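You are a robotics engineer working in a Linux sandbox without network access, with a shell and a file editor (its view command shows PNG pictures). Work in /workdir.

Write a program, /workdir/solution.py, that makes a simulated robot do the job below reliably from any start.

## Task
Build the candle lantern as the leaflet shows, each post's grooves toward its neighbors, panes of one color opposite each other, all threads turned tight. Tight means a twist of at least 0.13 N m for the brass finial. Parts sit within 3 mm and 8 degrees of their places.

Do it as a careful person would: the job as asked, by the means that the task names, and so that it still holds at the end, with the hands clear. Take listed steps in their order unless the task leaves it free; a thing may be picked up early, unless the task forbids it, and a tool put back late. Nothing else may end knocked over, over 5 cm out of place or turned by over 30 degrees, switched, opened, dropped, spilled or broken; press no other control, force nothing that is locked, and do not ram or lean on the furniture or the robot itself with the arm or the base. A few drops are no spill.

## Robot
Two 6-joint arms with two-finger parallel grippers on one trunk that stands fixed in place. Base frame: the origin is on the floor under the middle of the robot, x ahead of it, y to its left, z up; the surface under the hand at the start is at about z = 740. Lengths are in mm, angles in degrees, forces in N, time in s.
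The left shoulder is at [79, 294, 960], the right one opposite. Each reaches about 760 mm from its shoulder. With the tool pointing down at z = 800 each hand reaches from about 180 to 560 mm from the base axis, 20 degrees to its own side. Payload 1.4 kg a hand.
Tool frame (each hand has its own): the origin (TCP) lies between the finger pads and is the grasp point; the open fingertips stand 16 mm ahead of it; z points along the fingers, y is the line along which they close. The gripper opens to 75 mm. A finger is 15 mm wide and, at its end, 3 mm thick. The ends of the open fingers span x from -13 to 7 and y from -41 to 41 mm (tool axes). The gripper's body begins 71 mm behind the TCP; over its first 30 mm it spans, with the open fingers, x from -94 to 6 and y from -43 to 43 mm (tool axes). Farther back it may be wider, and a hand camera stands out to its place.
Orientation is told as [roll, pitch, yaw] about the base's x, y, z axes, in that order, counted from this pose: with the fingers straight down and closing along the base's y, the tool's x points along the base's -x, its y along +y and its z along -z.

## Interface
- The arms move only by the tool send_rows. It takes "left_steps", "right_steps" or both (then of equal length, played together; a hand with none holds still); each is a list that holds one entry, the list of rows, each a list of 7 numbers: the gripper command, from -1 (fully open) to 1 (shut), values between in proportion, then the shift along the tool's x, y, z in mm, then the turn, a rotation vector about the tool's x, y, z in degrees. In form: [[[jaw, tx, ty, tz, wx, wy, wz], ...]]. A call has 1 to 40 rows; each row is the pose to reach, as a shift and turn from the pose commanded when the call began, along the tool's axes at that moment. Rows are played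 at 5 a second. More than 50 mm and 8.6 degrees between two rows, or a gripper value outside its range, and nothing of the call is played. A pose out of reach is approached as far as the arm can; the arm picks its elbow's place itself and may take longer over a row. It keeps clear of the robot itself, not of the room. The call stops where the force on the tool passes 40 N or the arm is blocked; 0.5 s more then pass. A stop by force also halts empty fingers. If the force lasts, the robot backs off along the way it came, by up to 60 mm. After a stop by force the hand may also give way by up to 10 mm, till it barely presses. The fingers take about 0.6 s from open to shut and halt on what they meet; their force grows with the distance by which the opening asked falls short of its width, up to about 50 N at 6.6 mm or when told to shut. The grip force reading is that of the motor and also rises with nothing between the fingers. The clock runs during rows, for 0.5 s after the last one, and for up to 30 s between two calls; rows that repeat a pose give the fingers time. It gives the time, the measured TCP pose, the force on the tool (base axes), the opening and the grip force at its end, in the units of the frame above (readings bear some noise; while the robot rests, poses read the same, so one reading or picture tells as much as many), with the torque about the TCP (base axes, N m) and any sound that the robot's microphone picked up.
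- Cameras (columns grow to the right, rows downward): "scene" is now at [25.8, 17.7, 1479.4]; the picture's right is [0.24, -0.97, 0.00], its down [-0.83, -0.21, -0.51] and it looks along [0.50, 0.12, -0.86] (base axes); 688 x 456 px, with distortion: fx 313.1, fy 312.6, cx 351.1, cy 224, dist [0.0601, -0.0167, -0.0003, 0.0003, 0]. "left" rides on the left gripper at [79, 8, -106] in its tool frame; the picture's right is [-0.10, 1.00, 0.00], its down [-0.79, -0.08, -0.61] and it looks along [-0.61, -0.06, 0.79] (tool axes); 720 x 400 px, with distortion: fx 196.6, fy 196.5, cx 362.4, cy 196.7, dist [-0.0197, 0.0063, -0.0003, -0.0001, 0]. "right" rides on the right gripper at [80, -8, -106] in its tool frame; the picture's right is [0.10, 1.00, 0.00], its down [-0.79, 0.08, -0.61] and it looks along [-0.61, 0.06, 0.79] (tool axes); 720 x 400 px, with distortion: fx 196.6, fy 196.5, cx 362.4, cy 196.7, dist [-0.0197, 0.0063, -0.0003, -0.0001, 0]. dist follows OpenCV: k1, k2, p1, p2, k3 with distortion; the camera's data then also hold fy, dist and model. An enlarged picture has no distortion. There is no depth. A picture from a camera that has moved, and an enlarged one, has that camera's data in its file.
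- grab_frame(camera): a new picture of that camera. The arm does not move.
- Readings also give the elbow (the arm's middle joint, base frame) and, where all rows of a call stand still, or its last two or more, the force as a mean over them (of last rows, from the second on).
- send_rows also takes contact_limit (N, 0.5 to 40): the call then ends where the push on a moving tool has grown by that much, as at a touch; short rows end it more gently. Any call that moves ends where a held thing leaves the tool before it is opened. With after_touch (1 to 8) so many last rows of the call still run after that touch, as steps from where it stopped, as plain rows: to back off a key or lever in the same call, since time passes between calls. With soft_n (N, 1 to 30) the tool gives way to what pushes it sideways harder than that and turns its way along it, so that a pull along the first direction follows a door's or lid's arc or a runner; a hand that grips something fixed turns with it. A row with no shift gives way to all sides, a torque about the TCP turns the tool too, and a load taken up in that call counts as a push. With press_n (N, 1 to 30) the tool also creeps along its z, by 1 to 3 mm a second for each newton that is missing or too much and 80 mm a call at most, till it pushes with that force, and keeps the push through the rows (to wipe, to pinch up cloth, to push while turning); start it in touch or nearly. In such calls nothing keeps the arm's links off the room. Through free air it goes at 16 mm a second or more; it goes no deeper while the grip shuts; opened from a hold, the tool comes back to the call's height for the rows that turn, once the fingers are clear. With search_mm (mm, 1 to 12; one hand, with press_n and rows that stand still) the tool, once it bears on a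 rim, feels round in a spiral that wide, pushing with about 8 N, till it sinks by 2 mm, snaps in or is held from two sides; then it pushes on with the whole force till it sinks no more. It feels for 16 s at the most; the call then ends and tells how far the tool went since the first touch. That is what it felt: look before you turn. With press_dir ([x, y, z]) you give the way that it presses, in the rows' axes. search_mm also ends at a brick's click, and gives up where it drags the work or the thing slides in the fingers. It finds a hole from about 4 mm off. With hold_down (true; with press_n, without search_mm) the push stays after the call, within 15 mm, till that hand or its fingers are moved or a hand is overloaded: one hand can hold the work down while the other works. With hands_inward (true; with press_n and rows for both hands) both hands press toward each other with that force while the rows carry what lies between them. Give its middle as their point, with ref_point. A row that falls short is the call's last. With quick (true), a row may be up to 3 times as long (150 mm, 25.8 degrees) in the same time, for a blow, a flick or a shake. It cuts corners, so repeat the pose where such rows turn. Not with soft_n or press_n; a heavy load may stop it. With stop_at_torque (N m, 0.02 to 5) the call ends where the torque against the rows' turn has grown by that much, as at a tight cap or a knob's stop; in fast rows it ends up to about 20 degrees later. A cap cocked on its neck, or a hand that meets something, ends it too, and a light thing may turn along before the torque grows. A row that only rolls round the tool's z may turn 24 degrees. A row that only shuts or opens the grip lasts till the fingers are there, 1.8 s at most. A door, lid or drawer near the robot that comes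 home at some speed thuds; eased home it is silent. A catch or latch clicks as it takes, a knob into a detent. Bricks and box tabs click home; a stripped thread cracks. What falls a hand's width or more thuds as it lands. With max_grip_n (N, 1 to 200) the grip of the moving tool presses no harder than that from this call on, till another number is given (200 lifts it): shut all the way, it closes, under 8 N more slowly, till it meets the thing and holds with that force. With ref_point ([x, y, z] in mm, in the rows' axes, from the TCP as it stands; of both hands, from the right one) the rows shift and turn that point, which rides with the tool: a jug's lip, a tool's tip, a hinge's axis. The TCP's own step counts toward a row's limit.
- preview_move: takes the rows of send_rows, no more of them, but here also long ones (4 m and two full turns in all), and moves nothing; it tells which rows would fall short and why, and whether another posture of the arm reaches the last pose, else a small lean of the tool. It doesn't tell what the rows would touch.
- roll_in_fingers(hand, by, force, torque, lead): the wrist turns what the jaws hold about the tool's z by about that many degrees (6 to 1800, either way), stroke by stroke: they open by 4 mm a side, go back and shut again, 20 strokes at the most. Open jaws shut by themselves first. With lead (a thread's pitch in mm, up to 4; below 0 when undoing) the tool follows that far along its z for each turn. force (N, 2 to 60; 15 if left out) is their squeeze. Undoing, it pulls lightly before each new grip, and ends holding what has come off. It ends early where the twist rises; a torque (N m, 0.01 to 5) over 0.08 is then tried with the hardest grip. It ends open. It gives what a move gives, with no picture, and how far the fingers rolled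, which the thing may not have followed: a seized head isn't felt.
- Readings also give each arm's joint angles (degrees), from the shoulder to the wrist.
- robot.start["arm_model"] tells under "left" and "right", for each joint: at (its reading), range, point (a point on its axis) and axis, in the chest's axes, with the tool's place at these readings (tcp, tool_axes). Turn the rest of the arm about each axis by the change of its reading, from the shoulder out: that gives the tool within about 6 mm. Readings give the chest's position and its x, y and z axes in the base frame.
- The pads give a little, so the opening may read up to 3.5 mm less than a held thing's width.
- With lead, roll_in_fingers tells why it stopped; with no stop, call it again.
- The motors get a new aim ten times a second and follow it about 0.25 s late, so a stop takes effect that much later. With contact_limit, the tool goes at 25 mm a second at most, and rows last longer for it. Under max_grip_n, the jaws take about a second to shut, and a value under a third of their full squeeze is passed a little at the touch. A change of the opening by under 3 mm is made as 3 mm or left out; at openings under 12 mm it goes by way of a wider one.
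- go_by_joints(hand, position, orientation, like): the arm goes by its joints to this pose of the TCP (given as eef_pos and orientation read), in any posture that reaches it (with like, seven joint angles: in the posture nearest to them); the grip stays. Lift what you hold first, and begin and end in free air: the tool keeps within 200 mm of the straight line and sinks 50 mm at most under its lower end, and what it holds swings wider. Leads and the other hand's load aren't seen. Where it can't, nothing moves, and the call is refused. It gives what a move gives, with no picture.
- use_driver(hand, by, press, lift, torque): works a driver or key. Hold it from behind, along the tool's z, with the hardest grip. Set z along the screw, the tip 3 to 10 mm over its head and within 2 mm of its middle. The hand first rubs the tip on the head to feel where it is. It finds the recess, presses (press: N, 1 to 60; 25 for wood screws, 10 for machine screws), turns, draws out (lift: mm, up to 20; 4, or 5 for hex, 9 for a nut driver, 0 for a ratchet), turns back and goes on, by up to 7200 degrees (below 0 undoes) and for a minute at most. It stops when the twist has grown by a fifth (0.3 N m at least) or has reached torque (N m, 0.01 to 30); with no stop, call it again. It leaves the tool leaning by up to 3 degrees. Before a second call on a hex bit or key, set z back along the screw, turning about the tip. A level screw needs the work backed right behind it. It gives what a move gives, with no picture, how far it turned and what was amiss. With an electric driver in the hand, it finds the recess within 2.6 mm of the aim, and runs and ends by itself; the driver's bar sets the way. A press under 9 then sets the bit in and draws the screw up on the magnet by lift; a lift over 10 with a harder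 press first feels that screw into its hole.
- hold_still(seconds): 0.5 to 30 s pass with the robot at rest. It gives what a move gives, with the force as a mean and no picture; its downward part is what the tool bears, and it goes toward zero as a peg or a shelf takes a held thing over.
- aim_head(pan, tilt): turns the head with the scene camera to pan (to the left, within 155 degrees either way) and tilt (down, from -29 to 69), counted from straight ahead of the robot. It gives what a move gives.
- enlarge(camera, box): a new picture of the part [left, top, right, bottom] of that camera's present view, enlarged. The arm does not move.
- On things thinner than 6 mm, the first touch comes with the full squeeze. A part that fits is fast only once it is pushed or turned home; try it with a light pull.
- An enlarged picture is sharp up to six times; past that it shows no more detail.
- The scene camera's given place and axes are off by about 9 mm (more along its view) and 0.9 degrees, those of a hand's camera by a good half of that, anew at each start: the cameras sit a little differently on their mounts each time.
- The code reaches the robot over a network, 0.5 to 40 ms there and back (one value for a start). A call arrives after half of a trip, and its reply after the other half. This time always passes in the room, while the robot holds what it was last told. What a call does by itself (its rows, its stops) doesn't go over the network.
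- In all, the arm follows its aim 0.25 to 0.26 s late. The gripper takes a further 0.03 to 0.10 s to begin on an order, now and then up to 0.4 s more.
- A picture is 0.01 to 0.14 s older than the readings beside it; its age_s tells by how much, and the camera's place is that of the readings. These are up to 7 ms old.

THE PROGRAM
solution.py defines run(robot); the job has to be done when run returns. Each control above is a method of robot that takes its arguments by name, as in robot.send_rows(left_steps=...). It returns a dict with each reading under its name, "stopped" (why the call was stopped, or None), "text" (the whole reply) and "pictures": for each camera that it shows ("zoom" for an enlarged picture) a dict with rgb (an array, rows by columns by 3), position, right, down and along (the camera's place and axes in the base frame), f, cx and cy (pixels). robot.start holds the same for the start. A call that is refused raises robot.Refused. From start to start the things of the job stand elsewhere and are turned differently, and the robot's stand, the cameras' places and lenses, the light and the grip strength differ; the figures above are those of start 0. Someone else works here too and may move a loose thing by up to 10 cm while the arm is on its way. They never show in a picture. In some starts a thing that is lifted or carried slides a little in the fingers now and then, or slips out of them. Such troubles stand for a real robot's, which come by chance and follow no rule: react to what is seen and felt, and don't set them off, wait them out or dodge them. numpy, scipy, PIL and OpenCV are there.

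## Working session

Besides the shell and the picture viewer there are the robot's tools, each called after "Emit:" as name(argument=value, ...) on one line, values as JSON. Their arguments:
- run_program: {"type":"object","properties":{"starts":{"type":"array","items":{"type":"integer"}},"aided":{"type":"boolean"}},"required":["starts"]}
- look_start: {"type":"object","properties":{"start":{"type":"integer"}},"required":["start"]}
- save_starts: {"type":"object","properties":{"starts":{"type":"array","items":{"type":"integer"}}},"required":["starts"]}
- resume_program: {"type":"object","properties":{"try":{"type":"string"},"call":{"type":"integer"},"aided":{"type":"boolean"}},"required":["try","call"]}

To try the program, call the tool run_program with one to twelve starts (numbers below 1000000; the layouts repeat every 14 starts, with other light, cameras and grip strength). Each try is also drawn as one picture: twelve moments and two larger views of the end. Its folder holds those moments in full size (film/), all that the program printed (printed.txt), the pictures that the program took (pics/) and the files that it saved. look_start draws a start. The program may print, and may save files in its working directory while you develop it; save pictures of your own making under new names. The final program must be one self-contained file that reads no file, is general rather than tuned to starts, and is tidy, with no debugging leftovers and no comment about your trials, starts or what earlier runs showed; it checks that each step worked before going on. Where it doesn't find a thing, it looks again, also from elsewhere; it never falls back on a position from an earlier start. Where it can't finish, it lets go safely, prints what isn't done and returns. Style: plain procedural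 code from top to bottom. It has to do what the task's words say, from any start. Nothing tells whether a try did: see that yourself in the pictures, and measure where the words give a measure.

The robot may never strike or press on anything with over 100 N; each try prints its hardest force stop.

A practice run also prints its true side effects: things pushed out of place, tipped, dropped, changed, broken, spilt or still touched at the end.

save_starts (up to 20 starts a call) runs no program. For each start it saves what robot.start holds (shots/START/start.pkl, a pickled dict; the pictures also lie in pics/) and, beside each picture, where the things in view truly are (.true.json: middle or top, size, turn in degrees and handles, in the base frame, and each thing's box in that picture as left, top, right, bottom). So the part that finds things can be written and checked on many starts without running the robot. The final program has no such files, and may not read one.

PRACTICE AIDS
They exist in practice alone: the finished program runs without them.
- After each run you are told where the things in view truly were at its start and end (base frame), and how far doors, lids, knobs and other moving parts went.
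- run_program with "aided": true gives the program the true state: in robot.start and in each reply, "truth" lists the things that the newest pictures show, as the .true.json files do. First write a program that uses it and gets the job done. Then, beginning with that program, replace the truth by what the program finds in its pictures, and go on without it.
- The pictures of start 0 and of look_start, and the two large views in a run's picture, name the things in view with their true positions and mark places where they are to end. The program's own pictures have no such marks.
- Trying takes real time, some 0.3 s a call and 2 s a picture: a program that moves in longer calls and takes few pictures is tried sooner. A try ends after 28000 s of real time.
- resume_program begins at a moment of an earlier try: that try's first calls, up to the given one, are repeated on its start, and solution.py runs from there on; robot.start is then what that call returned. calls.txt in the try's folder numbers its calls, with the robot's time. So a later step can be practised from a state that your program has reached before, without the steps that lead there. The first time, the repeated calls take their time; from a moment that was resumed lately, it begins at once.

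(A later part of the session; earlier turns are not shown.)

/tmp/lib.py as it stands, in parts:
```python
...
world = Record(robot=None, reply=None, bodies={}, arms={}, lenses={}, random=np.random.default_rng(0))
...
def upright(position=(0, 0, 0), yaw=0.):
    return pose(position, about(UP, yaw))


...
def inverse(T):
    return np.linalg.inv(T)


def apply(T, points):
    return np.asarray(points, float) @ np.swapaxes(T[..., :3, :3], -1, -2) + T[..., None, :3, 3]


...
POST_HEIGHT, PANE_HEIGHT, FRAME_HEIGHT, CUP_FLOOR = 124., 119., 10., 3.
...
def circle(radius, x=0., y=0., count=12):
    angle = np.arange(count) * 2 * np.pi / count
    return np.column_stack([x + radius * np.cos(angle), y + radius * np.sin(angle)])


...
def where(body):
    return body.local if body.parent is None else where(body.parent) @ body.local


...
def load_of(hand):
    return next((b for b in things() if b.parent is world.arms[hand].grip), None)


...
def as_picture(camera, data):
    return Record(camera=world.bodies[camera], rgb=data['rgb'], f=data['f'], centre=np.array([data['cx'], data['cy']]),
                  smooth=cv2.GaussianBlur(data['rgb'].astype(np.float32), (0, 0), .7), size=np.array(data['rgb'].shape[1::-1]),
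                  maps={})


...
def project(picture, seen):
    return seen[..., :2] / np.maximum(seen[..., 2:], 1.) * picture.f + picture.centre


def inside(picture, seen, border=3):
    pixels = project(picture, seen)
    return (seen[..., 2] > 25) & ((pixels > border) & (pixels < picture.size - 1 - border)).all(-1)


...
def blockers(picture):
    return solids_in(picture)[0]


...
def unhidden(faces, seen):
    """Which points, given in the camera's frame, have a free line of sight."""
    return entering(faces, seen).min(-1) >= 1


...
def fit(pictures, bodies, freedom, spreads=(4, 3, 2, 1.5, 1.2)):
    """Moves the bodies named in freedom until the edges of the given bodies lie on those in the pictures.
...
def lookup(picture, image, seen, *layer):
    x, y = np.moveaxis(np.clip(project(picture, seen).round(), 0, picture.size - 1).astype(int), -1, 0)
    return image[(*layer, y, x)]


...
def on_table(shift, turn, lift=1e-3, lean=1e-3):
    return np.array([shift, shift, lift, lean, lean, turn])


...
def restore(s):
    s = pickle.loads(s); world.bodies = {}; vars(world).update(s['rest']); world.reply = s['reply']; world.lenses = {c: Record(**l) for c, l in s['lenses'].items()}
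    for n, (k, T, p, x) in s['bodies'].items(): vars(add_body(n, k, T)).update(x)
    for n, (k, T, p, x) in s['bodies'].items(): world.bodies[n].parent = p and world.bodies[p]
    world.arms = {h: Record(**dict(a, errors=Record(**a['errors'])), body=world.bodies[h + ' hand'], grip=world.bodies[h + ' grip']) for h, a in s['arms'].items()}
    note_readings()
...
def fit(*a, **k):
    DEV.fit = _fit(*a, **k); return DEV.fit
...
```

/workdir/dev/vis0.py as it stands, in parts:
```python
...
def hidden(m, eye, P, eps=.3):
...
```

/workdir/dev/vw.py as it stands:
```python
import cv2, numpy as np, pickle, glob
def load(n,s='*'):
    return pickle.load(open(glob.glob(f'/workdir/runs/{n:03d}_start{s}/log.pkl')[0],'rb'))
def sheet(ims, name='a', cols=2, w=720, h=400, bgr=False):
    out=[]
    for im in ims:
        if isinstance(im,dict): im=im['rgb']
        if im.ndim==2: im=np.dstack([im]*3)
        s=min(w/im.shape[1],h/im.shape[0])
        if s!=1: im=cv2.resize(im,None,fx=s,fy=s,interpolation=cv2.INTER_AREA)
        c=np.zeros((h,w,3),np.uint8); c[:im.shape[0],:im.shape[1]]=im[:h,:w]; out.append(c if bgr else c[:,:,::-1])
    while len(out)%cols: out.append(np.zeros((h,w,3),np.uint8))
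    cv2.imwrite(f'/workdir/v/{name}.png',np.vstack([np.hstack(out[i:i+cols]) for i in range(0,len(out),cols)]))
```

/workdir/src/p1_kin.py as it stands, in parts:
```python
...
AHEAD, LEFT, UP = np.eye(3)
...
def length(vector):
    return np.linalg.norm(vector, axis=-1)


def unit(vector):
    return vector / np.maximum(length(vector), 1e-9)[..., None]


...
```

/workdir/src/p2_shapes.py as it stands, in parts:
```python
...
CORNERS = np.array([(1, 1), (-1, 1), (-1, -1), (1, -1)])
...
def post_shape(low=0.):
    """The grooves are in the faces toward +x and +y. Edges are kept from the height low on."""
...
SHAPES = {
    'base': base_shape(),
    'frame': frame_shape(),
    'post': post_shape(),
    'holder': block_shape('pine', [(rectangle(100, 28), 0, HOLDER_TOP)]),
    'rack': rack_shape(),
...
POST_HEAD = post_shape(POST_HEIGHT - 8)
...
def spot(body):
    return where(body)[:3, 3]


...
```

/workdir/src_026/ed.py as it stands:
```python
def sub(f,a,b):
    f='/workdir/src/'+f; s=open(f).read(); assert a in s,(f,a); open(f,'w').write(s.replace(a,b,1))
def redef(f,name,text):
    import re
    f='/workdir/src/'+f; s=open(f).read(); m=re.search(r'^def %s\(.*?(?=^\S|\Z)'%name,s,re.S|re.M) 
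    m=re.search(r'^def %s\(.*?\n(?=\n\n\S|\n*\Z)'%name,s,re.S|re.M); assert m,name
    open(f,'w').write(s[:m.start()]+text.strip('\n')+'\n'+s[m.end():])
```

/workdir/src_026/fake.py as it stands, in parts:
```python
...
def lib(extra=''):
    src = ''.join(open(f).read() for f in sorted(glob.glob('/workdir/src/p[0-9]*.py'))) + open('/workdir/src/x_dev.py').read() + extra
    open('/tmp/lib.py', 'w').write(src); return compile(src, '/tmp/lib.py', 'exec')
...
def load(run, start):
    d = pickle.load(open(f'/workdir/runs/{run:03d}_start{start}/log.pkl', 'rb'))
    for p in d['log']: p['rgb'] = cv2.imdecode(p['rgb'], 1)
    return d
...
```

View /workdir/v/p.png

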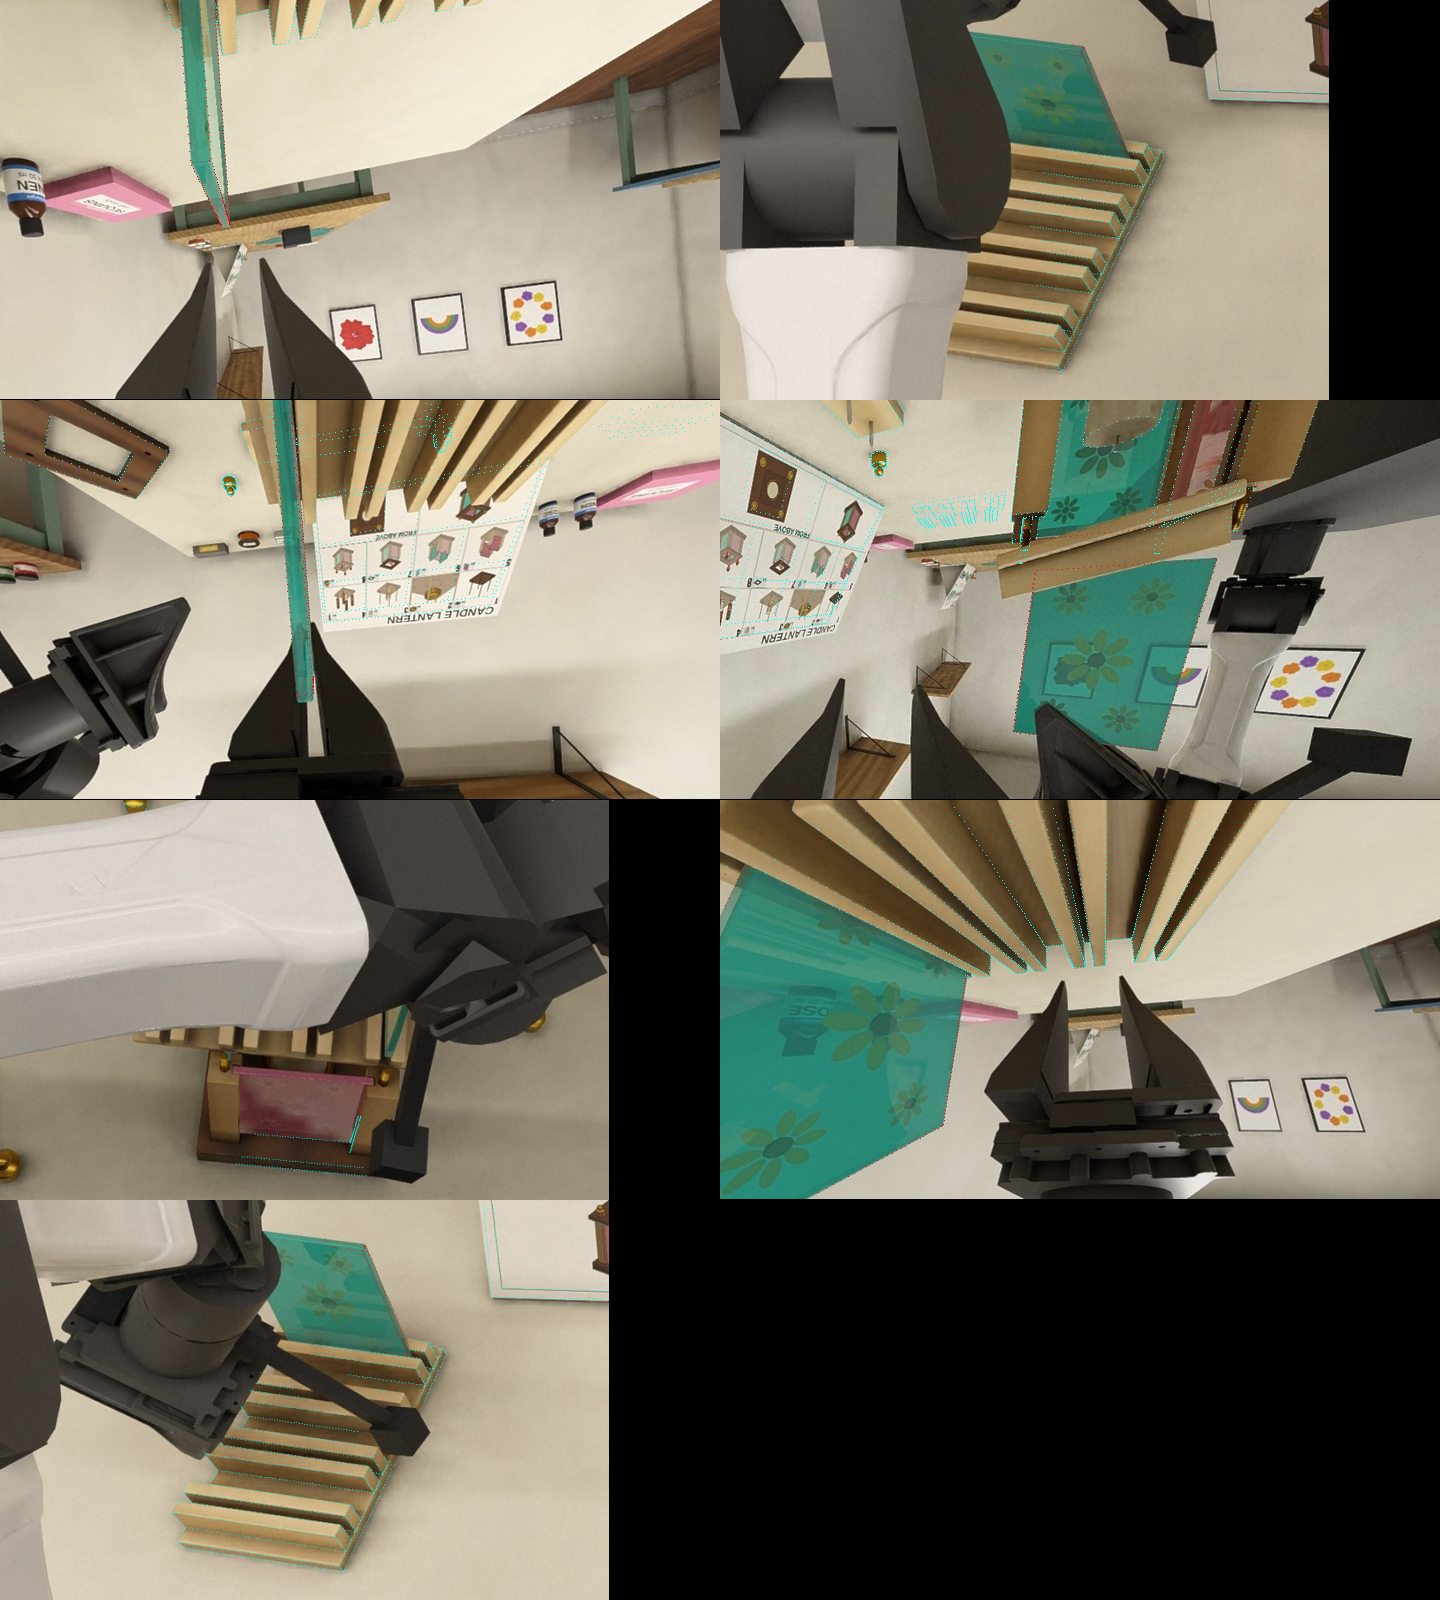

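```bash
cd /workdir/src; grep -h "look . n. rack .* pane" /workdir/runs/045_*/trace.txt | sed 's/.*at \[//; s/\]//' | awk '{printf "%s/%s ", $2, $4}'; echo; grep -n "POST_HEAD" -B3 -A6 p2_shapes.py; cat > t_gr.py <<'E'
from fake import *
exec(lib())
def pics_of(e): return [as_picture(p['cam'], dict(p, rgb=cv2.imdecode(p['rgb'],1))) for p in e['pics']]
for S in sys.argv[2:]:
    d=pickle.load(open(f'/workdir/runs/{sys.argv[1]}_start{S}/log.pkl','rb')); last=None
    for e in d['log']:
        if e['f']!='look': continue
        restore(e['after']); hand,sub=e['args']; load=load_of(hand)
        post=load if load and load.kind=='post' else world.bodies[sub] if sub and sub.startswith('post') else None
        if not post: continue
        what=(post.name,'held' if load else post.parent and post.parent.name)
        if what==last: continue
        last=what; pics=pics_of(e); o=[]
        for shape in (POST_HEAD,SHAPES['post']):
            start=post.local; post.shape=shape; sh=[]
            for yaw in (0,90,180,-90):
                post.local=start@upright(yaw=yaw); r=fit(pics,[post],{post.name:on_table(.4,1,.3)},(2,1.5)); sh.append(r.overall)
            post.local=start; o.append('%s n%d d%+.2f'%(np.round(np.array(sh)*100).astype(int),r.count[post.name],sh[0]-max(sh[1:])))
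        print(S,e['call'],*what,*o)
E
OMP_NUM_THREADS=1 python3 t_gr.py 045 94 85 86 | cut -c1-120
```

```text
-67.3/2.3 -22.2/-2.4 22.6/2.3 67.5/-4.7 -22.2/-2.4 -67.6/2.2 67.5/-2.6 22.6/2.3 -67.4/2.3 -22.1/-2.4 22.7/2.9 67.9/-2.5 -67.4/2.2 -22.3/-2.5 22.7/2.4 67.8/-1.8 -67.4/2.4 -22.3/-2.4 67.7/-2.6 22.5/2.5 -67.2/2.4 -22.5/-2.6 22.5/2.3 67.4/-2.9 -67.3/2.4 -22.2/-2.6 22.7/2.5 67.5/-2.7 -67.3/2.4 -22.6/-2.4 22.5/2.6 67.8/-2.5 -67.3/2.3 -22.2/-2.5 22.7/2.3 67.6/-4. -67.3/2.2 -22.5/-2.7 22.8/3.6 67.5/-3.6 -67.6/0. -67.6/0.1 -67.5/0. -67.6/-0. -66.8/-4.1 -66.8/-4.1 -67.5/1.2 -67.5/2.3 -22.4/-2.6 22.6/2.3 67.5/-2.6 -67.4/2.3 -22.4/-2.5 22.7/2.3 67.7/-2.4 
179-    'candle': shape('ivory', [], ring(19.8, .3) + ring(19.7, 67.7), [(0, 0, 0, 68, 20)]),
180-    'finial': shape('brass', [], ring(10.6, .2) + ring(10.6, 12), [(0, 0, 0, 12, 10.7)], [(18.9, 6.3)]),
181-}
182:POST_HEAD = post_shape(POST_HEIGHT - 8)
183-
184-
185-# ---------------------------------------------------------------- the model of the table
186-# A body lies at the pose "local" in its parent: on the table, in a holder, in the lantern or in a hand.
187-
188-NOWHERE = pose((0, 0, -1e4))
94 218 post 3 holder [89 77 59 68] n330 d+0.12 [82 71 44 51] n595 d+0.11Traceback (most recent call last):
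  File "/workdir/src/t_gr.py", line 8, in <module>
    restore(e['after']); hand,sub=e['args']; load=load_of(hand)
    ~~~~~~~^^^^^^^^^^^^
  File "/tmp/lib.py", line 2875, in restore
    note_readings()
    ~~~~~~~~~~~~~^^
  File "/tmp/lib.py", line 508, in note_readings
    arm.body.shape = hand_shape(SIDE[hand], round(max(arm.opening, 0)))
                     ~~~~~~~~~~^^^^^^^^^^^^^^^^^^^^^^^^^^^^^^^^^^^^^^^^
  File "/tmp/lib.py", line 395, in hand_shape
    return shape('grey', solids)
TypeError: 'types.SimpleNamespace' object is not callable
```

```bash
cd /workdir/src; sed -i 's/for shape in/for form in/; s/post.shape=shape/post.shape=form/' t_gr.py; OMP_NUM_THREADS=1 python3 t_gr.py 045 94 85 86 | cut -c1-120; grep -n "def post_shape" -A16 p2_shapes.py
```

```text
94 218 post 3 holder [89 77 59 68] n330 d+0.12 [82 71 44 51] n595 d+0.11
94 302 post 3 held [45 50 51 44] n134 d-0.06 [52 42 61 72] n473 d-0.20
94 334 post 3 base [71 55 73 92] n239 d-0.21 [58 42 60 81] n435 d-0.23
94 340 post 0 holder [85 78 61 71] n216 d+0.07 [84 84 46 51] n483 d+0.00
94 352 post 0 held [79 77 56 61] n157 d+0.02 [85 83 64 67] n562 d+0.02
94 410 post 0 base [78 72 62 70] n298 d+0.06 [72 67 58 64] n468 d+0.04
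94 416 post 2 holder [81 80 61 63] n212 d+0.01 [93 78 52 60] n558 d+0.15
94 428 post 2 held [91 93 80 76] n90 d-0.03 [88 75 50 61] n457 d+0.13
94 460 post 2 base [86 73 57 71] n289 d+0.13 [86 71 54 68] n403 d+0.15
94 467 post 1 holder [82 75 61 71] n141 d+0.07 [97 96 59 63] n379 d+0.02
94 479 post 1 held [80 78 72 75] n181 d+0.02 [88 77 63 75] n657 d+0.11
94 499 post 1 base [81 70 55 67] n366 d+0.12 [80 66 49 62] n623 d+0.14
85 263 post 2 holder [83 76 61 68] n361 d+0.07 [75 65 47 56] n676 d+0.10
85 275 post 2 held [78 64 44 60] n108 d+0.14 [91 73 59 76] n608 d+0.15
85 301 post 2 base [87 77 62 75] n346 d+0.11 [84 68 56 70] n478 d+0.14
85 308 post 3 holder [79 71 60 71] n260 d+0.07 [83 71 53 62] n504 d+0.12
85 345 post 3 None [73 81 70 62] n212 d-0.08 [79 85 88 76] n420 d-0.09
85 382 post 3 held [82 80 72 71] n147 d+0.01 [84 73 75 87] n504 d-0.03
85 408 post 3 base [82 75 71 83] n364 d-0.01 [81 73 74 86] n525 d-0.06
85 415 post 0 holder [88 74 63 75] n264 d+0.13 [82 57 49 67] n493 d+0.15
85 427 post 0 held [89 64 56 81] n140 d+0.07 [81 59 48 67] n627 d+0.14
85 447 post 0 base [88 75 63 76] n301 d+0.12 [84 62 51 67] n445 d+0.17
85 454 post 1 holder [90 85 68 73] n220 d+0.05 [95 92 47 53] n368 d+0.02
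85 466 post 1 held [77 72 63 67] n129 d+0.05 [80 84 57 59] n589 d-0.04
85 498 post 1 base [87 85 71 76] n423 d+0.02 [84 90 60 64] n702 d-0.06
85 514 post 1 held [84 79 69 75] n91 d+0.05 [75 75 77 76] n292 d-0.02
85 520 post 1 base [89 80 74 84] n292 d+0.05 [76 79 83 78] n360 d-0.07
86 262 post 0 holder [87 67 56 73] n295 d+0.14 [90 54 43 59] n542 d+0.31
86 274 post 0 held [76 68 50 69] n108 d+0.08 [90 65 50 62] n524 d+0.25
86 306 post 0 base [85 80 66 72] n333 d+0.06 [89 65 53 64] n440 d+0.24
86 313 post 3 holder [90 80 65 74] n356 d+0.10 [96 78 48 57] n874 d+0.18
86 325 post 3 held [75 67 53 63] n144 d+0.08 [91 72 55 71] n662 d+0.19
86 351 post 3 base [92 78 67 82] n228 d+0.11 [94 67 49 71] n424 d+0.23
86 357 post 1 holder [93 78 64 78] n294 d+0.15 [93 74 50 60] n523 d+0.20
86 369 post 1 held [65 56 56 62] n120 d+0.03 [95 88 81 85] n415 d+0.07
86 389 post 1 base [89 80 68 77] n304 d+0.09 [96 79 61 78] n441 d+0.17
86 396 post 2 holder [86 77 63 71] n357 d+0.10 [91 71 51 61] n875 d+0.20
86 408 post 2 held [79 73 58 63] n144 d+0.06 [91 71 54 70] n533 d+0.20
86 473 post 2 base [81 65 53 69] n359 d+0.12 [91 65 51 77] n467 d+0.15
86 489 post 2 held [81 62 59 75] n105 d+0.06 [88 66 68 93] n393 d-0.05
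86 495 post 2 base [81 71 68 79] n270 d+0.03 [92 74 77 95] n401 d-0.03
119:def post_shape(low=0.):
120-    """The grooves are in the faces toward +x and +y. Edges are kept from the height low on."""
121-    g, d = 3., 4.5
122-    outline = np.array([(-10, -10), (10, -10), (10, -g), (d, -g), (d, g), (10, g), (10, 10), (g, 10), (g, d), (-g, d),
123-                        (-g, 10), (-10, 10)])
124-    blocks = [rectangle((x + 10) / 2, (y + 10) / 2, (x - 10) / 2, (y - 10) / 2) for x, y in ((d, d), (10, -g), (-g, 10))]
125-    blocks.append(rectangle((10 - g) / 2, (10 - g) / 2, (10 + g) / 2, (10 + g) / 2))
126-    lines = cage(outline * .992, low, POST_HEIGHT)[len(outline) * (low > 0):] + ring(2.8, POST_HEIGHT)
127-    return shape('pine', [prism(block, low, POST_HEIGHT) for block in blocks], lines)
128-
129-
130-def block_shape(colour, blocks):
131-    return shape(colour, [prism(*block) for block in blocks], sum((cage(*block) for block in blocks), []))
132-
133-
134-def rack_shape():
135-    ridges = [(rectangle(55, 4.4, 0, y + 7.5 * s), RACK_FLOOR, RACK_TOP) for y in SLOTS for s in (1, -1)]
```

```bash
cd /workdir/src; cat > t_gs.py <<'E'
from fake import *
exec(lib())
def pics_of(e): return [as_picture(p['cam'], dict(p, rgb=cv2.imdecode(p['rgb'],1))) for p in e['pics']]
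ims=[]
for a in sys.argv[1:]:
    S,c=a.split(':'); d=pickle.load(open(f'/workdir/runs/045_start{S}/log.pkl','rb'))
    e=min([e for e in d['log'] if e['f']=='look'],key=lambda e:abs(e['call']-int(c))); restore(e['after']); hand,sub=e['args']; post=load_of(hand) or world.bodies[sub]
    for p in (pics_of(e)+[None]*3)[:3]:
        im=np.zeros((200,200,3),np.uint8)
        if p:
            g=np.stack(np.meshgrid(np.linspace(-20,20,200),np.linspace(20,-20,200),POST_HEIGHT),-1)[:,:,0]
            px=project(p,apply(inverse(where(p.camera))@where(post),g.reshape(-1,3))).reshape(200,200,2).astype(np.float32)
            im=cv2.remap(p.rgb,px[...,0],px[...,1],cv2.INTER_LINEAR); cv2.putText(im,a+p.camera.name[0],(2,12),0,.45,(0,0,255))
            for x in (50,150):
                for y in (50,150): cv2.circle(im,(x,y),1,(255,0,0))
        ims.append(im)
rows=[np.hstack(ims[i:i+6]) for i in range(0,len(ims),6)]
cv2.imwrite('/workdir/v/p.png',np.vstack(rows)[...,::-1])
E
OMP_NUM_THREADS=1 python3 t_gs.py 94:290 94:334 85:345 85:408 85:498 85:520 86:495 94:416
```

```text
(no output)
```

View /workdir/v/p.png

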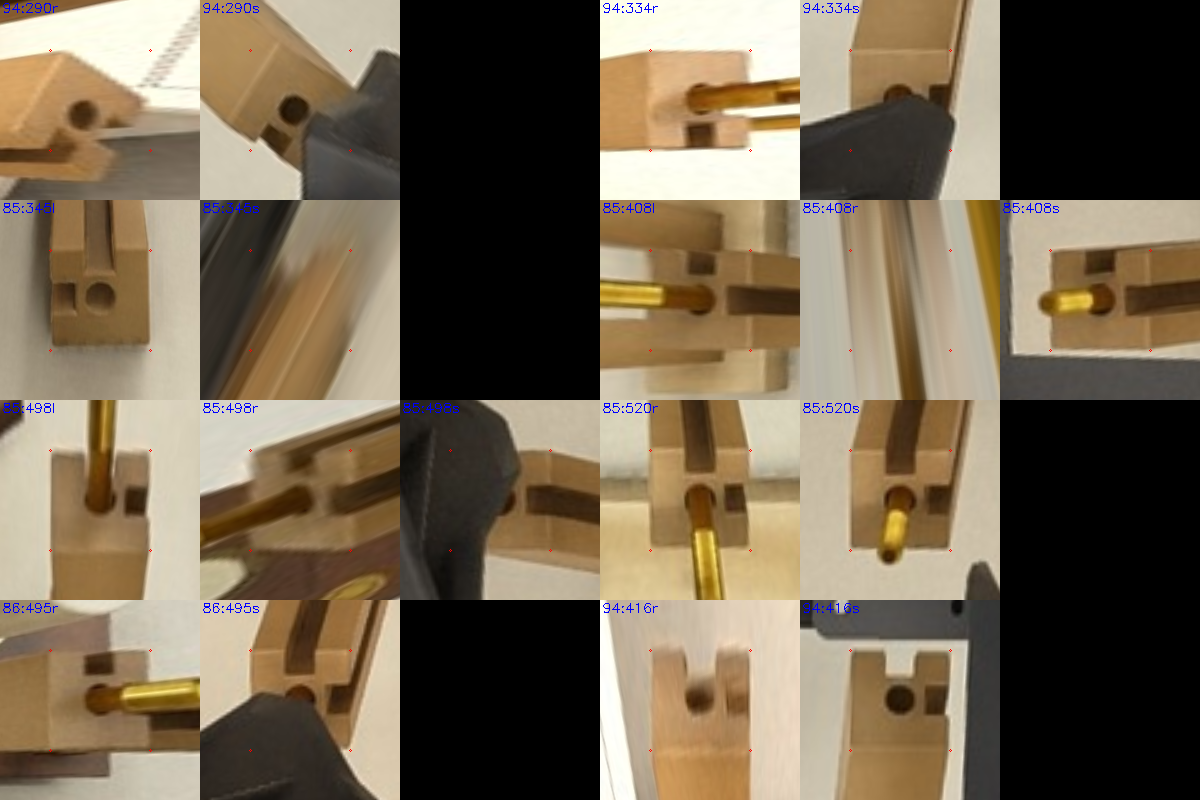

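```bash
cd /workdir/src; cat p5_find.py
```

```text
# ---------------------------------------------------------------- finding things

WORK_AREA = np.stack(np.meshgrid(np.arange(150., 900, 6), np.arange(-560., 620, 6), TABLE), -1).reshape(-1, 3)
SYMMETRY = {'leaflet': 120, 'base': 90, 'frame': 90, 'holder': 180, 'rack': 360}
LOOSE = ['rack', 'holder', 'base', 'frame', 'leaflet', 'cup', 'candle'] + ['finial %d' % i for i in range(4)]


def lay_out_model():
    """Enters all things of the job; they stay nowhere until they are found."""
    for name in LOOSE:
        add_body(name, name.split()[0], NOWHERE)
    for i in range(4):
        add_body('post %d' % i, 'post', PEG_SEATS[i], world.bodies['holder'])
        add_body('pane %d' % i, PANES[i // 2], SLOT_SEATS[i], world.bodies['rack'])


def distance_to_arms(points):
    return np.min([length(points[..., :2] - shoulder(hand)[:2]) for hand in SIDE], 0)


def floor_points(ignore=()):
    """A search tree of the points of the table that things other than these stand over."""
    return cKDTree(skin_points(standing_but([b for root in ignore for b in family(root)]))[:, :2])


def pattern(root):
    """Coloured points and upper edges of a body and its load, in its own frame, and points just beside it."""
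    paint, edges, skin = {}, [], []
    for body in family(root):
        T, form = inverse(where(root)) @ where(body), body.shape
        upper = form.paint[form.paint[:, 2] >= form.paint[:, 2].max() / 2]
        paint.setdefault(form.colour, []).append(apply(T, upper * (.9, .9, 1)))
        level = (form.points[:, 2] >= upper[:, 2].min()) & (np.abs(form.ways[:, 2]) < .1)
        edges.append(np.hstack([apply(T, form.points[level]), form.ways[level] @ T[:3, :3].T]))
        skin.append(apply(T, form.skin))
    edges = thin(np.vstack(edges), 80)
    beside = world.random.uniform(-1, 1, (2000, 3)) * (root.shape.box[0] + (16, 16, 0))
    beside = thin(beside[cKDTree(np.vstack(skin)).query(beside)[0] > 9], 50)
    return Record(edges=edges[:, :3], ways=edges[:, 3:], beside=beside,
                  paint={colour: thin(np.vstack(points), 50) for colour, points in paint.items()})


def vacant_pixels(picture, root):
    """The part of a picture that no other known thing covers."""
    vacant, back = np.ones(picture.size[::-1], np.uint8), inverse(where(picture.camera))
    for body in things():
        if found(body) and lineage(body)[-1] is not root:
            for solid in body.shape.solids:
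                seen = apply(back @ where(body), solid)
                if seen[:, 2].min() > 25:
                    cv2.fillConvexPoly(vacant, cv2.convexHull(project(picture, seen).astype(np.int32)), 0)
    return cv2.erode(vacant, np.ones((5, 5)))


def likely_places(picture, root, count):
    """The poses on the table at which a body fits the picture best."""
    marks, back, vacant = pattern(root), inverse(where(picture.camera)), vacant_pixels(picture, root)
    own = colour_map(picture, root.shape.colour) * vacant
    others = [b for b in things() if b is not root and b.parent is None and found(b)]
    places = WORK_AREA[(distance_to_arms(WORK_AREA) < 740 + .4 * root.shape.radius) & (room_on_table(WORK_AREA) > -15)]
    places = places[inside(picture, apply(back, places), 0)]
    if others and len(places):
        taken = cKDTree(np.vstack([apply(where(b), b.shape.paint)[:, :2] for b in others]))
        places = places[taken.query(places[:, :2])[0] > min(root.shape.box[0, :2].min() - 6, 40)]
    if root.kind in SYMMETRY:
        colour, points = list(marks.paint.items())[-1]
        likeness = colour_map(picture, colour) * vacant
        shares = piecewise(lambda p: lookup(picture, likeness, apply(back, p[:, None] + points * (.7, .7, 1))).mean(-1), places, 2000)
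        places = places[np.argsort(-shares)[:900]]

    def score(T):
        spill = 0 if root.kind == 'candle' else lookup(picture, own, apply(back @ T, marks.beside)).mean(-1)
        return sum(match(picture, marks, back @ T, 6, vacant)) - .7 * spill

    yaws = np.arange(-150, -150 + SYMMETRY.get(root.kind, 1), 3 if root.kind == 'leaflet' else 9)
    poses = upright(places[:, None], yaws).reshape(-1, 4, 4)
    scores, best = piecewise(score, poses, 1000), []
    while len(best) < count and len(scores):
        best.append(poses[scores.argmax()])
        far = length(poses[:, :3, 3] - best[-1][:3, 3]) > max(root.shape.radius / 4, 20)
        poses, scores = poses[far], scores[far]
    return best


def tell_colour(pictures, pane):
    top = apply(where(pane), prism(circle(35) * (1, 0), 100, 112))
    pane.kind = max(PANES, key=lambda kind: sum(
        lookup(p, colour_map(p, SHAPES[kind].colour), apply(inverse(where(p.camera)), top)).sum() for p in pictures))
    pane.shape = SHAPES[pane.kind]


def face_grooves(pictures, post):
    """Turns a post of the model by quarters so that its grooves lie as in the pictures. Gives the turn."""
    start, shares = post.local, {}
    post.shape = POST_HEAD
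    for yaw in (0, 90, 180, -90):
        post.local = start @ upright(yaw=yaw)
        result = fit(pictures, [post], {post.name: on_table(.4, 1, .3)}, (2, 1.5))
        shares[yaw] = result.overall * (result.count[post.name] > 15) + .05 * (yaw == 0)
    yaw = max(shares, key=shares.get)
    post.shape, post.local = SHAPES['post'], start @ upright(yaw=yaw)
    return yaw


def stand_on_table(camera, root):
    """Slides a body along the line of sight until it stands upright on the table."""
    eye, point = spot(camera), apply(where(root), [root.shape.middle])[0]
    height = root.shape.middle[2]
    point = eye + (point - eye) * (TABLE + height - eye[2]) / (point[2] - eye[2])
    root.local = upright(point, yaw_of(where(root))) @ pose(-root.shape.middle)


def confirm(camera, root):
    """Fits a body on the table to a close picture. Gives that picture if the body truly is there."""
    bodies, big = family(root), root.kind in SYMMETRY
    picture = snap(camera, corners_of(bodies), 10)
    search([picture], bodies, root, (3, 3, 5, .6, .6, 3) if big else (3, 3, 0, 0, 0, 0), 5, 400)
    freedom = {root.name: on_table(8, 3, 8, 1) if big else on_table(4, 1e-3)}
    for pane in bodies[1:] if root.kind == 'rack' else ():
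        tell_colour([picture], pane)
        search([picture], [pane], pane, (1, .2, 0, 2.2, 0, .1), 3, 150)
        freedom[pane.name] = (1, .2, 1e-3, 1.5, .1, .2)
    fit([picture], bodies, freedom, (6, 4, 3, 2))
    for post in bodies[1:] if root.kind == 'holder' else ():
        face_grooves([picture], post)
    result = fit([picture], bodies, freedom, (2, 1.5, 1.2))
    colour = match(picture, template(picture, bodies), np.eye(4)[None], 0)[0][0]
    stand_on_table(picture.camera, root)
    picture.maps.clear()
    return picture if result.overall > .45 and colour > .4 and sum(result.count.values()) > 12 else None


def find(picture, root):
    """Looks for a body all over a picture. Gives a close picture of it, or None."""
    root.local, tries = NOWHERE, []
    for T in likely_places(picture, root, 4 if root.kind in SYMMETRY else 8):
        root.local = T
        tries.append((search([picture], family(root), root, (4, 4, 0, 0, 0, 4 * (root.kind in SYMMETRY)), 4, 200), root.local))
    for _, T in sorted(tries, key=lambda t: -t[0])[:3]:
        root.local = T
        close = confirm(picture.camera.name, root)
        if close:
            return close
    root.local = NOWHERE
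    return None


def overview():
    return mosaic('scene', prism(np.array([(200, -480), (200, 560), (800, -450), (800, 520)]), TABLE, TABLE + 120))


def note_table_outline(picture):
    """Finds the edges of the table, as far as they lie in the picture."""
    grid = np.stack(np.meshgrid(np.arange(120., 900, 5), np.arange(-620., 700, 5), TABLE), -1)[:, :, 0]
    seen = apply(inverse(where(picture.camera)), grid)
    top = (lookup(picture, colour_map(picture, 'table'), seen) > .4) & inside(picture, seen)
    _, labels, sizes, _ = cv2.connectedComponentsWithStats(cv2.morphologyEx(top.astype(np.uint8), cv2.MORPH_OPEN, np.ones((5, 5))))
    world.table = ConvexHull(grid[labels == 1 + sizes[1:, cv2.CC_STAT_AREA].argmax()][:, :2]).equations


def level_camera(pictures, roots):
    """Corrects the scene camera's pose so that these bodies stand flat on the table."""
    freedom = {'scene': np.repeat((10, 1), 3), **{root.name: on_table(20, 3) for root in roots}}
    fit(pictures, [b for root in roots for b in family(root) if root.kind != 'rack' or b is root], freedom, (8, 6, 4, 3, 2, 1.5, 1.2))


def first_survey():
    park_both()
    command('aim_head', pan=5, tilt=55)
    rest()
    half = world.lenses['scene'].size / 2
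    add_body('scene', 'camera', camera_pose(enlarged('scene', half, half)))
    lay_out_model()
    world.table = ConvexHull(rectangle(170, 400, 500, 50)).equations
    picture = overview()
    note_table_outline(picture)
    big = things('rack', 'holder', 'base', 'frame')
    close = [find(picture, root) for root in big]
    level_camera([p for p in close if p], [root for root in big if found(root)])
    for name in LOOSE[4:]:
        find(picture, world.bodies[name])


def in_view(hand, T, points):
    """For poses of the hand, which of the points its camera sees past the fingers."""
    seen = apply(inverse(T @ world.bodies[hand].local), points)
    x, y = np.moveaxis(seen[..., :2] / np.maximum(seen[..., 2:], 1), -1, 0)
    return (seen[..., 2] > 60) & (np.abs(x) < 1.2) & (y > -.92) & (y < -.12)


def in_sight(eyes, points, around, near=8.):
    """For each eye, which of the points it has a free line of sight to."""
    ways = eyes[..., None, :] - points
    steps = np.arange(near, 200, 6.)[:, None] / length(ways)[..., None, None]
    return around.tree.query(points[:, None] + ways[..., None, :] * steps, distance_upper_bound=7)[0].min(-1) > 6


def random_hand_poses(hand, low, high, count):
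    """Reachable poses with the tool in a box, and their joint angles."""
    position = world.random.uniform(low, high, (count, 3))
    yaw = bearing(position - shoulder(hand)) + world.random.uniform(-110, 110, count)
    T = tool(position, yaw, world.random.uniform(-10, 75, count)) @ pose(axes=about([1, 0, 0], world.random.normal(0, 14, count)))
    joints = joints_for(hand, T)
    reached = slack(hand, joints) > 5
    return T[reached], joints[reached]


def best_view(hand, points, weights):
    """The joint angles from which the hand's camera sees most of these points, and which of them it sees."""
    T, joints = random_hand_poses(hand, (200, 200 * SIDE[hand] - 380, 950), (680, 200 * SIDE[hand] + 380, 1120), 6000)
    eyes, around = (T @ world.bodies[hand].local)[:, :3, 3], surroundings(hand)
    shown = in_view(hand, T, points) & (length(points - eyes[:, None]) < 1.5 * (eyes[:, None, 2] - TABLE))
    best = thin(np.argsort(-(shown @ weights))[:150], 60)
    best = best[clearance(hand, joints[best], loaded_bulk(hand), around, 45) > 40]
    if len(best) == 0:
        raise Trouble('the %s hand has nowhere to look from' % hand)
    shown = shown[best] & in_sight(eyes[best], points, around)
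    return joints[best][(shown @ weights).argmax()], shown[(shown @ weights).argmax()]


def poses_facing(hand, point, count):
    """Reachable poses of the hand, well above the table, in which its camera faces a point, and their joint angles."""
    yaw = bearing(point - shoulder(hand)) + world.random.uniform(-130, 130, count)
    T = tool(np.zeros(3), yaw, world.random.uniform(-10, 85, count)) @ pose(axes=about(AHEAD, world.random.normal(0, 20, count)))
    seen = unit(world.random.uniform((-.9, -.75, 1), (.9, -.3, 1), (count, 1, 3))) * world.random.uniform(180, 460, (count, 1, 1))
    T = pose(point - apply(T @ world.bodies[hand].local, seen)[:, 0]) @ T
    joints = joints_for(hand, T)
    reached = (slack(hand, joints) > 5) & (T[:, 2, 3] > TABLE + 100)
    return T[reached], joints[reached]


def watch(hand, points, across, postures=None, ignore=()):
    """Brings this hand's camera to where it sees these points, looking along across if it can.

    It keeps clear of the other arm in these postures. Where it finds no such place, it stays where it is.
    """
    middle = points.mean(0)
    T, joints = poses_facing(hand, middle, 9000)
    eyes = (T @ world.bodies[hand].local)[:, :3, 3]
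    costs = 1 - np.abs(unit(middle - eyes) @ across) + np.abs(length(middle - eyes) - 230) / 400
    costs += np.maximum(20 - slack(hand, joints), 0) / 50 + 2 * (1 - in_view(hand, T, points).mean(-1))
    best = np.argsort(costs)[:900]
    costs[best] += 1.5 * (1 - in_sight(eyes[best], points, surroundings(hand, ignore, postures), 22).mean(-1))
    best = best[np.argsort(costs[best])]
    mover, around, tries = loaded_bulk(hand), surroundings(hand, postures=postures), 0
    for i in best:
        if tries < 4 and clearance(hand, joints[[i]], mover, around, 45)[0] > 40:
            tries += 1
            if try_travel(hand, joints[i], 30):
                settle(hand)
                return
```

```bash
cd /workdir/src; cat ed.py; grep -n "def upright" -A8 p1_kin.py; grep -n "def apply" -A4 p1_kin.py; grep -n "face_grooves\|POST_HEAD" p*.py; python3 - <<'E'
from ed import *
redef('p5_find.py','face_grooves','''def top_marks(picture, post):
    """A map of the plane of a post's top: how unlike that top each spot looks, from -1 to 1, or 0 where it is hidden."""
    seen = apply(inverse(where(picture.camera)) @ where(post), TOP_GRID.reshape(-1, 3))
    shown = (inside(picture, seen) & unhidden(blockers(picture), seen)).reshape(TOP_GRID.shape[:2])
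    shown = cv2.erode(shown.astype(np.uint8), np.ones((3, 3))) > 0
    colours = np.log(lookup(picture, picture.smooth, seen) + 10).reshape(TOP_GRID.shape)
    wood = colours[shown & (np.abs(length(TOP_GRID[..., :2]) - 6.5) < 2.5)]
    if len(wood) < 100:
        return np.zeros(shown.shape)
    return (np.minimum(length(colours - np.median(wood, 0)) / .25, 2) - 1) * shown


def face_grooves(pictures, post):
    """Turns a post of the model so that its grooves lie where its top shows notches. Gives whether it had to."""
    yaws, shifts = np.arange(-180, 180, 7.5), TOP_GRID[24:41:2, 24:41:2].reshape(-1, 3) * (1, 1, 0)
    moves, scores = upright(shifts[:, None], yaws), 0
    notches, wood = (np.moveaxis((apply(moves, p)[..., :2] * 2 + 32).round().clip(0, 64).astype(int), -1, 0) for p in (NOTCHES, TOP_WOOD))
    for picture in pictures:
        marks = top_marks(picture, post)
        steep = unit(apply(inverse(where(post)), [spot(picture.camera)])[0] - POST_HEIGHT * UP)[2]
        scores = scores + np.clip(2 * steep - .3, 0, 1) * (marks[tuple(notches)].mean(-1) - marks[tuple(wood)].mean(-1))
    scores = scores + .15 * (np.abs(yaws) < 20) - (length(shifts)[:, None] / 10) ** 2
    DEV.sc = scores.max(0), yaws
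    shift, turn = np.unravel_index(scores.argmax(), scores.shape)
    if abs(yaws[turn]) < 20:
        return False
    post.local = post.local @ moves[shift, turn]
    return True
''')
sub('p2_shapes.py',"POST_HEAD = post_shape(POST_HEIGHT - 8)\n","""
# Points on a post's top: a grid of half millimetres, points in the notches that the grooves leave, and points on the wood.
TOP_GRID = np.stack(np.meshgrid(*[np.linspace(-16, 16, 65)] * 2, POST_HEIGHT + .5, indexing='ij'), -1)[:, :, 0]
NOTCHES = np.array([p for a in (6, 7.5, 9) for b in (-1.7, 0, 1.7) for p in ((a, b, 0), (b, a, 0))])
TOP_WOOD = np.vstack([-NOTCHES, [(a * x, b * y, 0) for x, y in CORNERS for a in (5, 8.5) for b in (5, 8.5)]])
""")
E
cat > t_gr.py <<'E'
from fake import *
exec(lib())
def pics_of(e): return [as_picture(p['cam'], dict(p, rgb=cv2.imdecode(p['rgb'],1))) for p in e['pics']]
for S in sys.argv[2:]:
    d=pickle.load(open(f'/workdir/runs/{sys.argv[1]}_start{S}/log.pkl','rb')); last=None; o=[]
    for e in d['log']:
        if e['f']!='look' or not (e['args'][1] or '').startswith('post'): continue
        restore(e['after']); post=world.bodies[e['args'][1]]
        if post.fallen: continue
        r=face_grooves(pics_of(e)[-3:],post); sc,y=DEV.sc; near=abs(y)<20
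        o.append('%d%s:%.2f%s'%(e['call'],(post.parent.name if post.parent else 'table')[0],sc[near].max()-.15-sc[~near].max(),'(%d)'%y[sc.argmax()] if r else ''))
    print(S,*o)
E
OMP_NUM_THREADS=1 python3 t_gr.py 045 $(seq 85 96)
```

```text
def sub(f,a,b):
    f='/workdir/src/'+f; s=open(f).read(); assert a in s,(f,a); open(f,'w').write(s.replace(a,b,1))
def redef(f,name,text):
    import re
    f='/workdir/src/'+f; s=open(f).read(); m=re.search(r'^def %s\(.*?(?=^\S|\Z)'%name,s,re.S|re.M) 
    m=re.search(r'^def %s\(.*?\n(?=\n\n\S|\n*\Z)'%name,s,re.S|re.M); assert m,name
    open(f,'w').write(s[:m.start()]+text.strip('\n')+'\n'+s[m.end():])
63:def upright(position=(0, 0, 0), yaw=0.):
64-    return pose(position, about(UP, yaw))
65-
66-
67-def tool(position, yaw=0., tilt=0.):
68-    """A hand whose fingers point down, swung by tilt toward the direction yaw."""
69-    return pose(position, about(UP, yaw) @ about([0, -1, 0], tilt) @ FINGERS_DOWN)
70-
71-
80:def apply(T, points):
81-    return np.asarray(points, float) @ np.swapaxes(T[..., :3, :3], -1, -2) + T[..., None, :3, 3]
82-
83-
84-def from_six(six):
p2_shapes.py:182:POST_HEAD = post_shape(POST_HEIGHT - 8)
p5_find.py:92:def face_grooves(pictures, post):
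p5_find.py:95:    post.shape = POST_HEAD
p5_find.py:125:        face_grooves([picture], post)
p8_act.py:108:    if body.kind == 'post' and not body.fallen and face_grooves(pictures, body):
85 263h:0.63 301b:0.04 308h:0.32 370t:0.38 408b:0.61 415h:0.41 447b:0.16 454h:0.23 498b:0.10 505b:0.36 520b:-0.18(67)
86 262h:0.32 306b:0.15 313h:0.24 351b:0.24 357h:0.40 389b:0.20 396h:0.52 473b:0.29 480b:-0.52(90) 495b:0.17
87 279h:0.21 323b:0.13 330h:0.22 362b:0.10 369h:0.02 407b:-0.36(-52) 414b:-0.33(-67) 429b:-0.17(22) 434b:-0.95(127) 449b:-0.69(127) 454b:-0.21(-60) 469b:0.55 475h:0.55 513b:0.31 520b:0.24 535b:-0.19(-60)
88 293h:0.46 343b:0.19 350h:0.33 402b:0.11 408h:0.78 440b:-0.17(-75) 447h:-0.24(-90) 497b:0.18 503b:0.53 518b:0.19
89 224h:0.10 256b:0.35 263h:0.72 313b:0.18 320h:0.23 358b:0.10 365h:0.20 408b:0.20 415b:0.59 430b:0.13
90 218h:0.49 250b:0.05 257h:0.25 289b:0.03 296h:0.36 328b:0.27 335h:0.50 373b:0.22 379b:-0.02 394b:0.48
91 288h:0.43 326b:0.05 333h:0.54 383b:0.12 390h:0.13 428b:0.28 435h:0.45 467b:0.22 474b:0.08 489b:0.37
92 228h:0.32 266b:0.30 272h:0.29 316b:0.07 323h:-0.16(-105) 362b:0.01 369h:0.32 407b:-0.17(-142) 414b:0.35 429b:0.68
93 223h:0.08 273b:0.20 280h:0.05 318b:0.55 325h:0.00 357b:0.23 364h:0.00 403b:0.22 410b:0.84 425b:0.22
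94 218h:0.46 290h:-0.32(-135) 334b:-0.78(-97) 340h:0.15 410b:0.68 416h:0.09 460b:0.18 467h:0.00 499b:0.17
95 238h:0.37 282b:0.39 289h:0.78 327b:-0.30(135) 334h:-0.07 367b:0.18 374h:0.45 424b:0.64 430b:0.71 445b:0.26
96 235h:0.34 273b:0.59 280h:0.26 318b:0.11 325h:0.37 375b:0.22 382h:0.11 412b:0.41 418b:0.65 433b:-0.01
```

```bash
cd /workdir/src; cat > t_gs.py <<'E'
from fake import *
exec(lib())
def pics_of(e): return [as_picture(p['cam'], dict(p, rgb=cv2.imdecode(p['rgb'],1))) for p in e['pics']]
ims=[]
for a in sys.argv[1:]:
    S,c=a.split(':'); d=pickle.load(open(f'/workdir/runs/045_start{S}/log.pkl','rb'))
    e=min([e for e in d['log'] if e['f']=='look'],key=lambda e:abs(e['call']-int(c))); restore(e['after']); hand,sub=e['args']; post=load_of(hand) or world.bodies[sub]
    pics=pics_of(e)
    for p in (pics[0],pics[-1]):
        px=project(p,apply(inverse(where(p.camera))@where(post),TOP_GRID.reshape(-1,3))).reshape(65,65,2).astype(np.float32)
        im=cv2.remap(p.rgb,px[...,0],px[...,1],cv2.INTER_LINEAR); m=np.repeat((top_marks(p,post)[...,None]*127+128).astype(np.uint8),3,2)
        im=cv2.resize(np.hstack([np.rot90(im),np.rot90(m)]),(260,130)); cv2.putText(im,a+p.camera.name[0],(2,12),0,.45,(0,0,255)); ims.append(im)
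rows=[np.hstack(ims[i:i+4]) for i in range(0,len(ims),4)]
cv2.imwrite('/workdir/v/p.png',np.vstack(rows)[...,::-1])
E
OMP_NUM_THREADS=1 python3 t_gs.py 85:520 86:480 87:407 87:434 87:535 88:440 88:447 92:323 92:407 95:327 93:325 90:289
```

```text
(no output)
```

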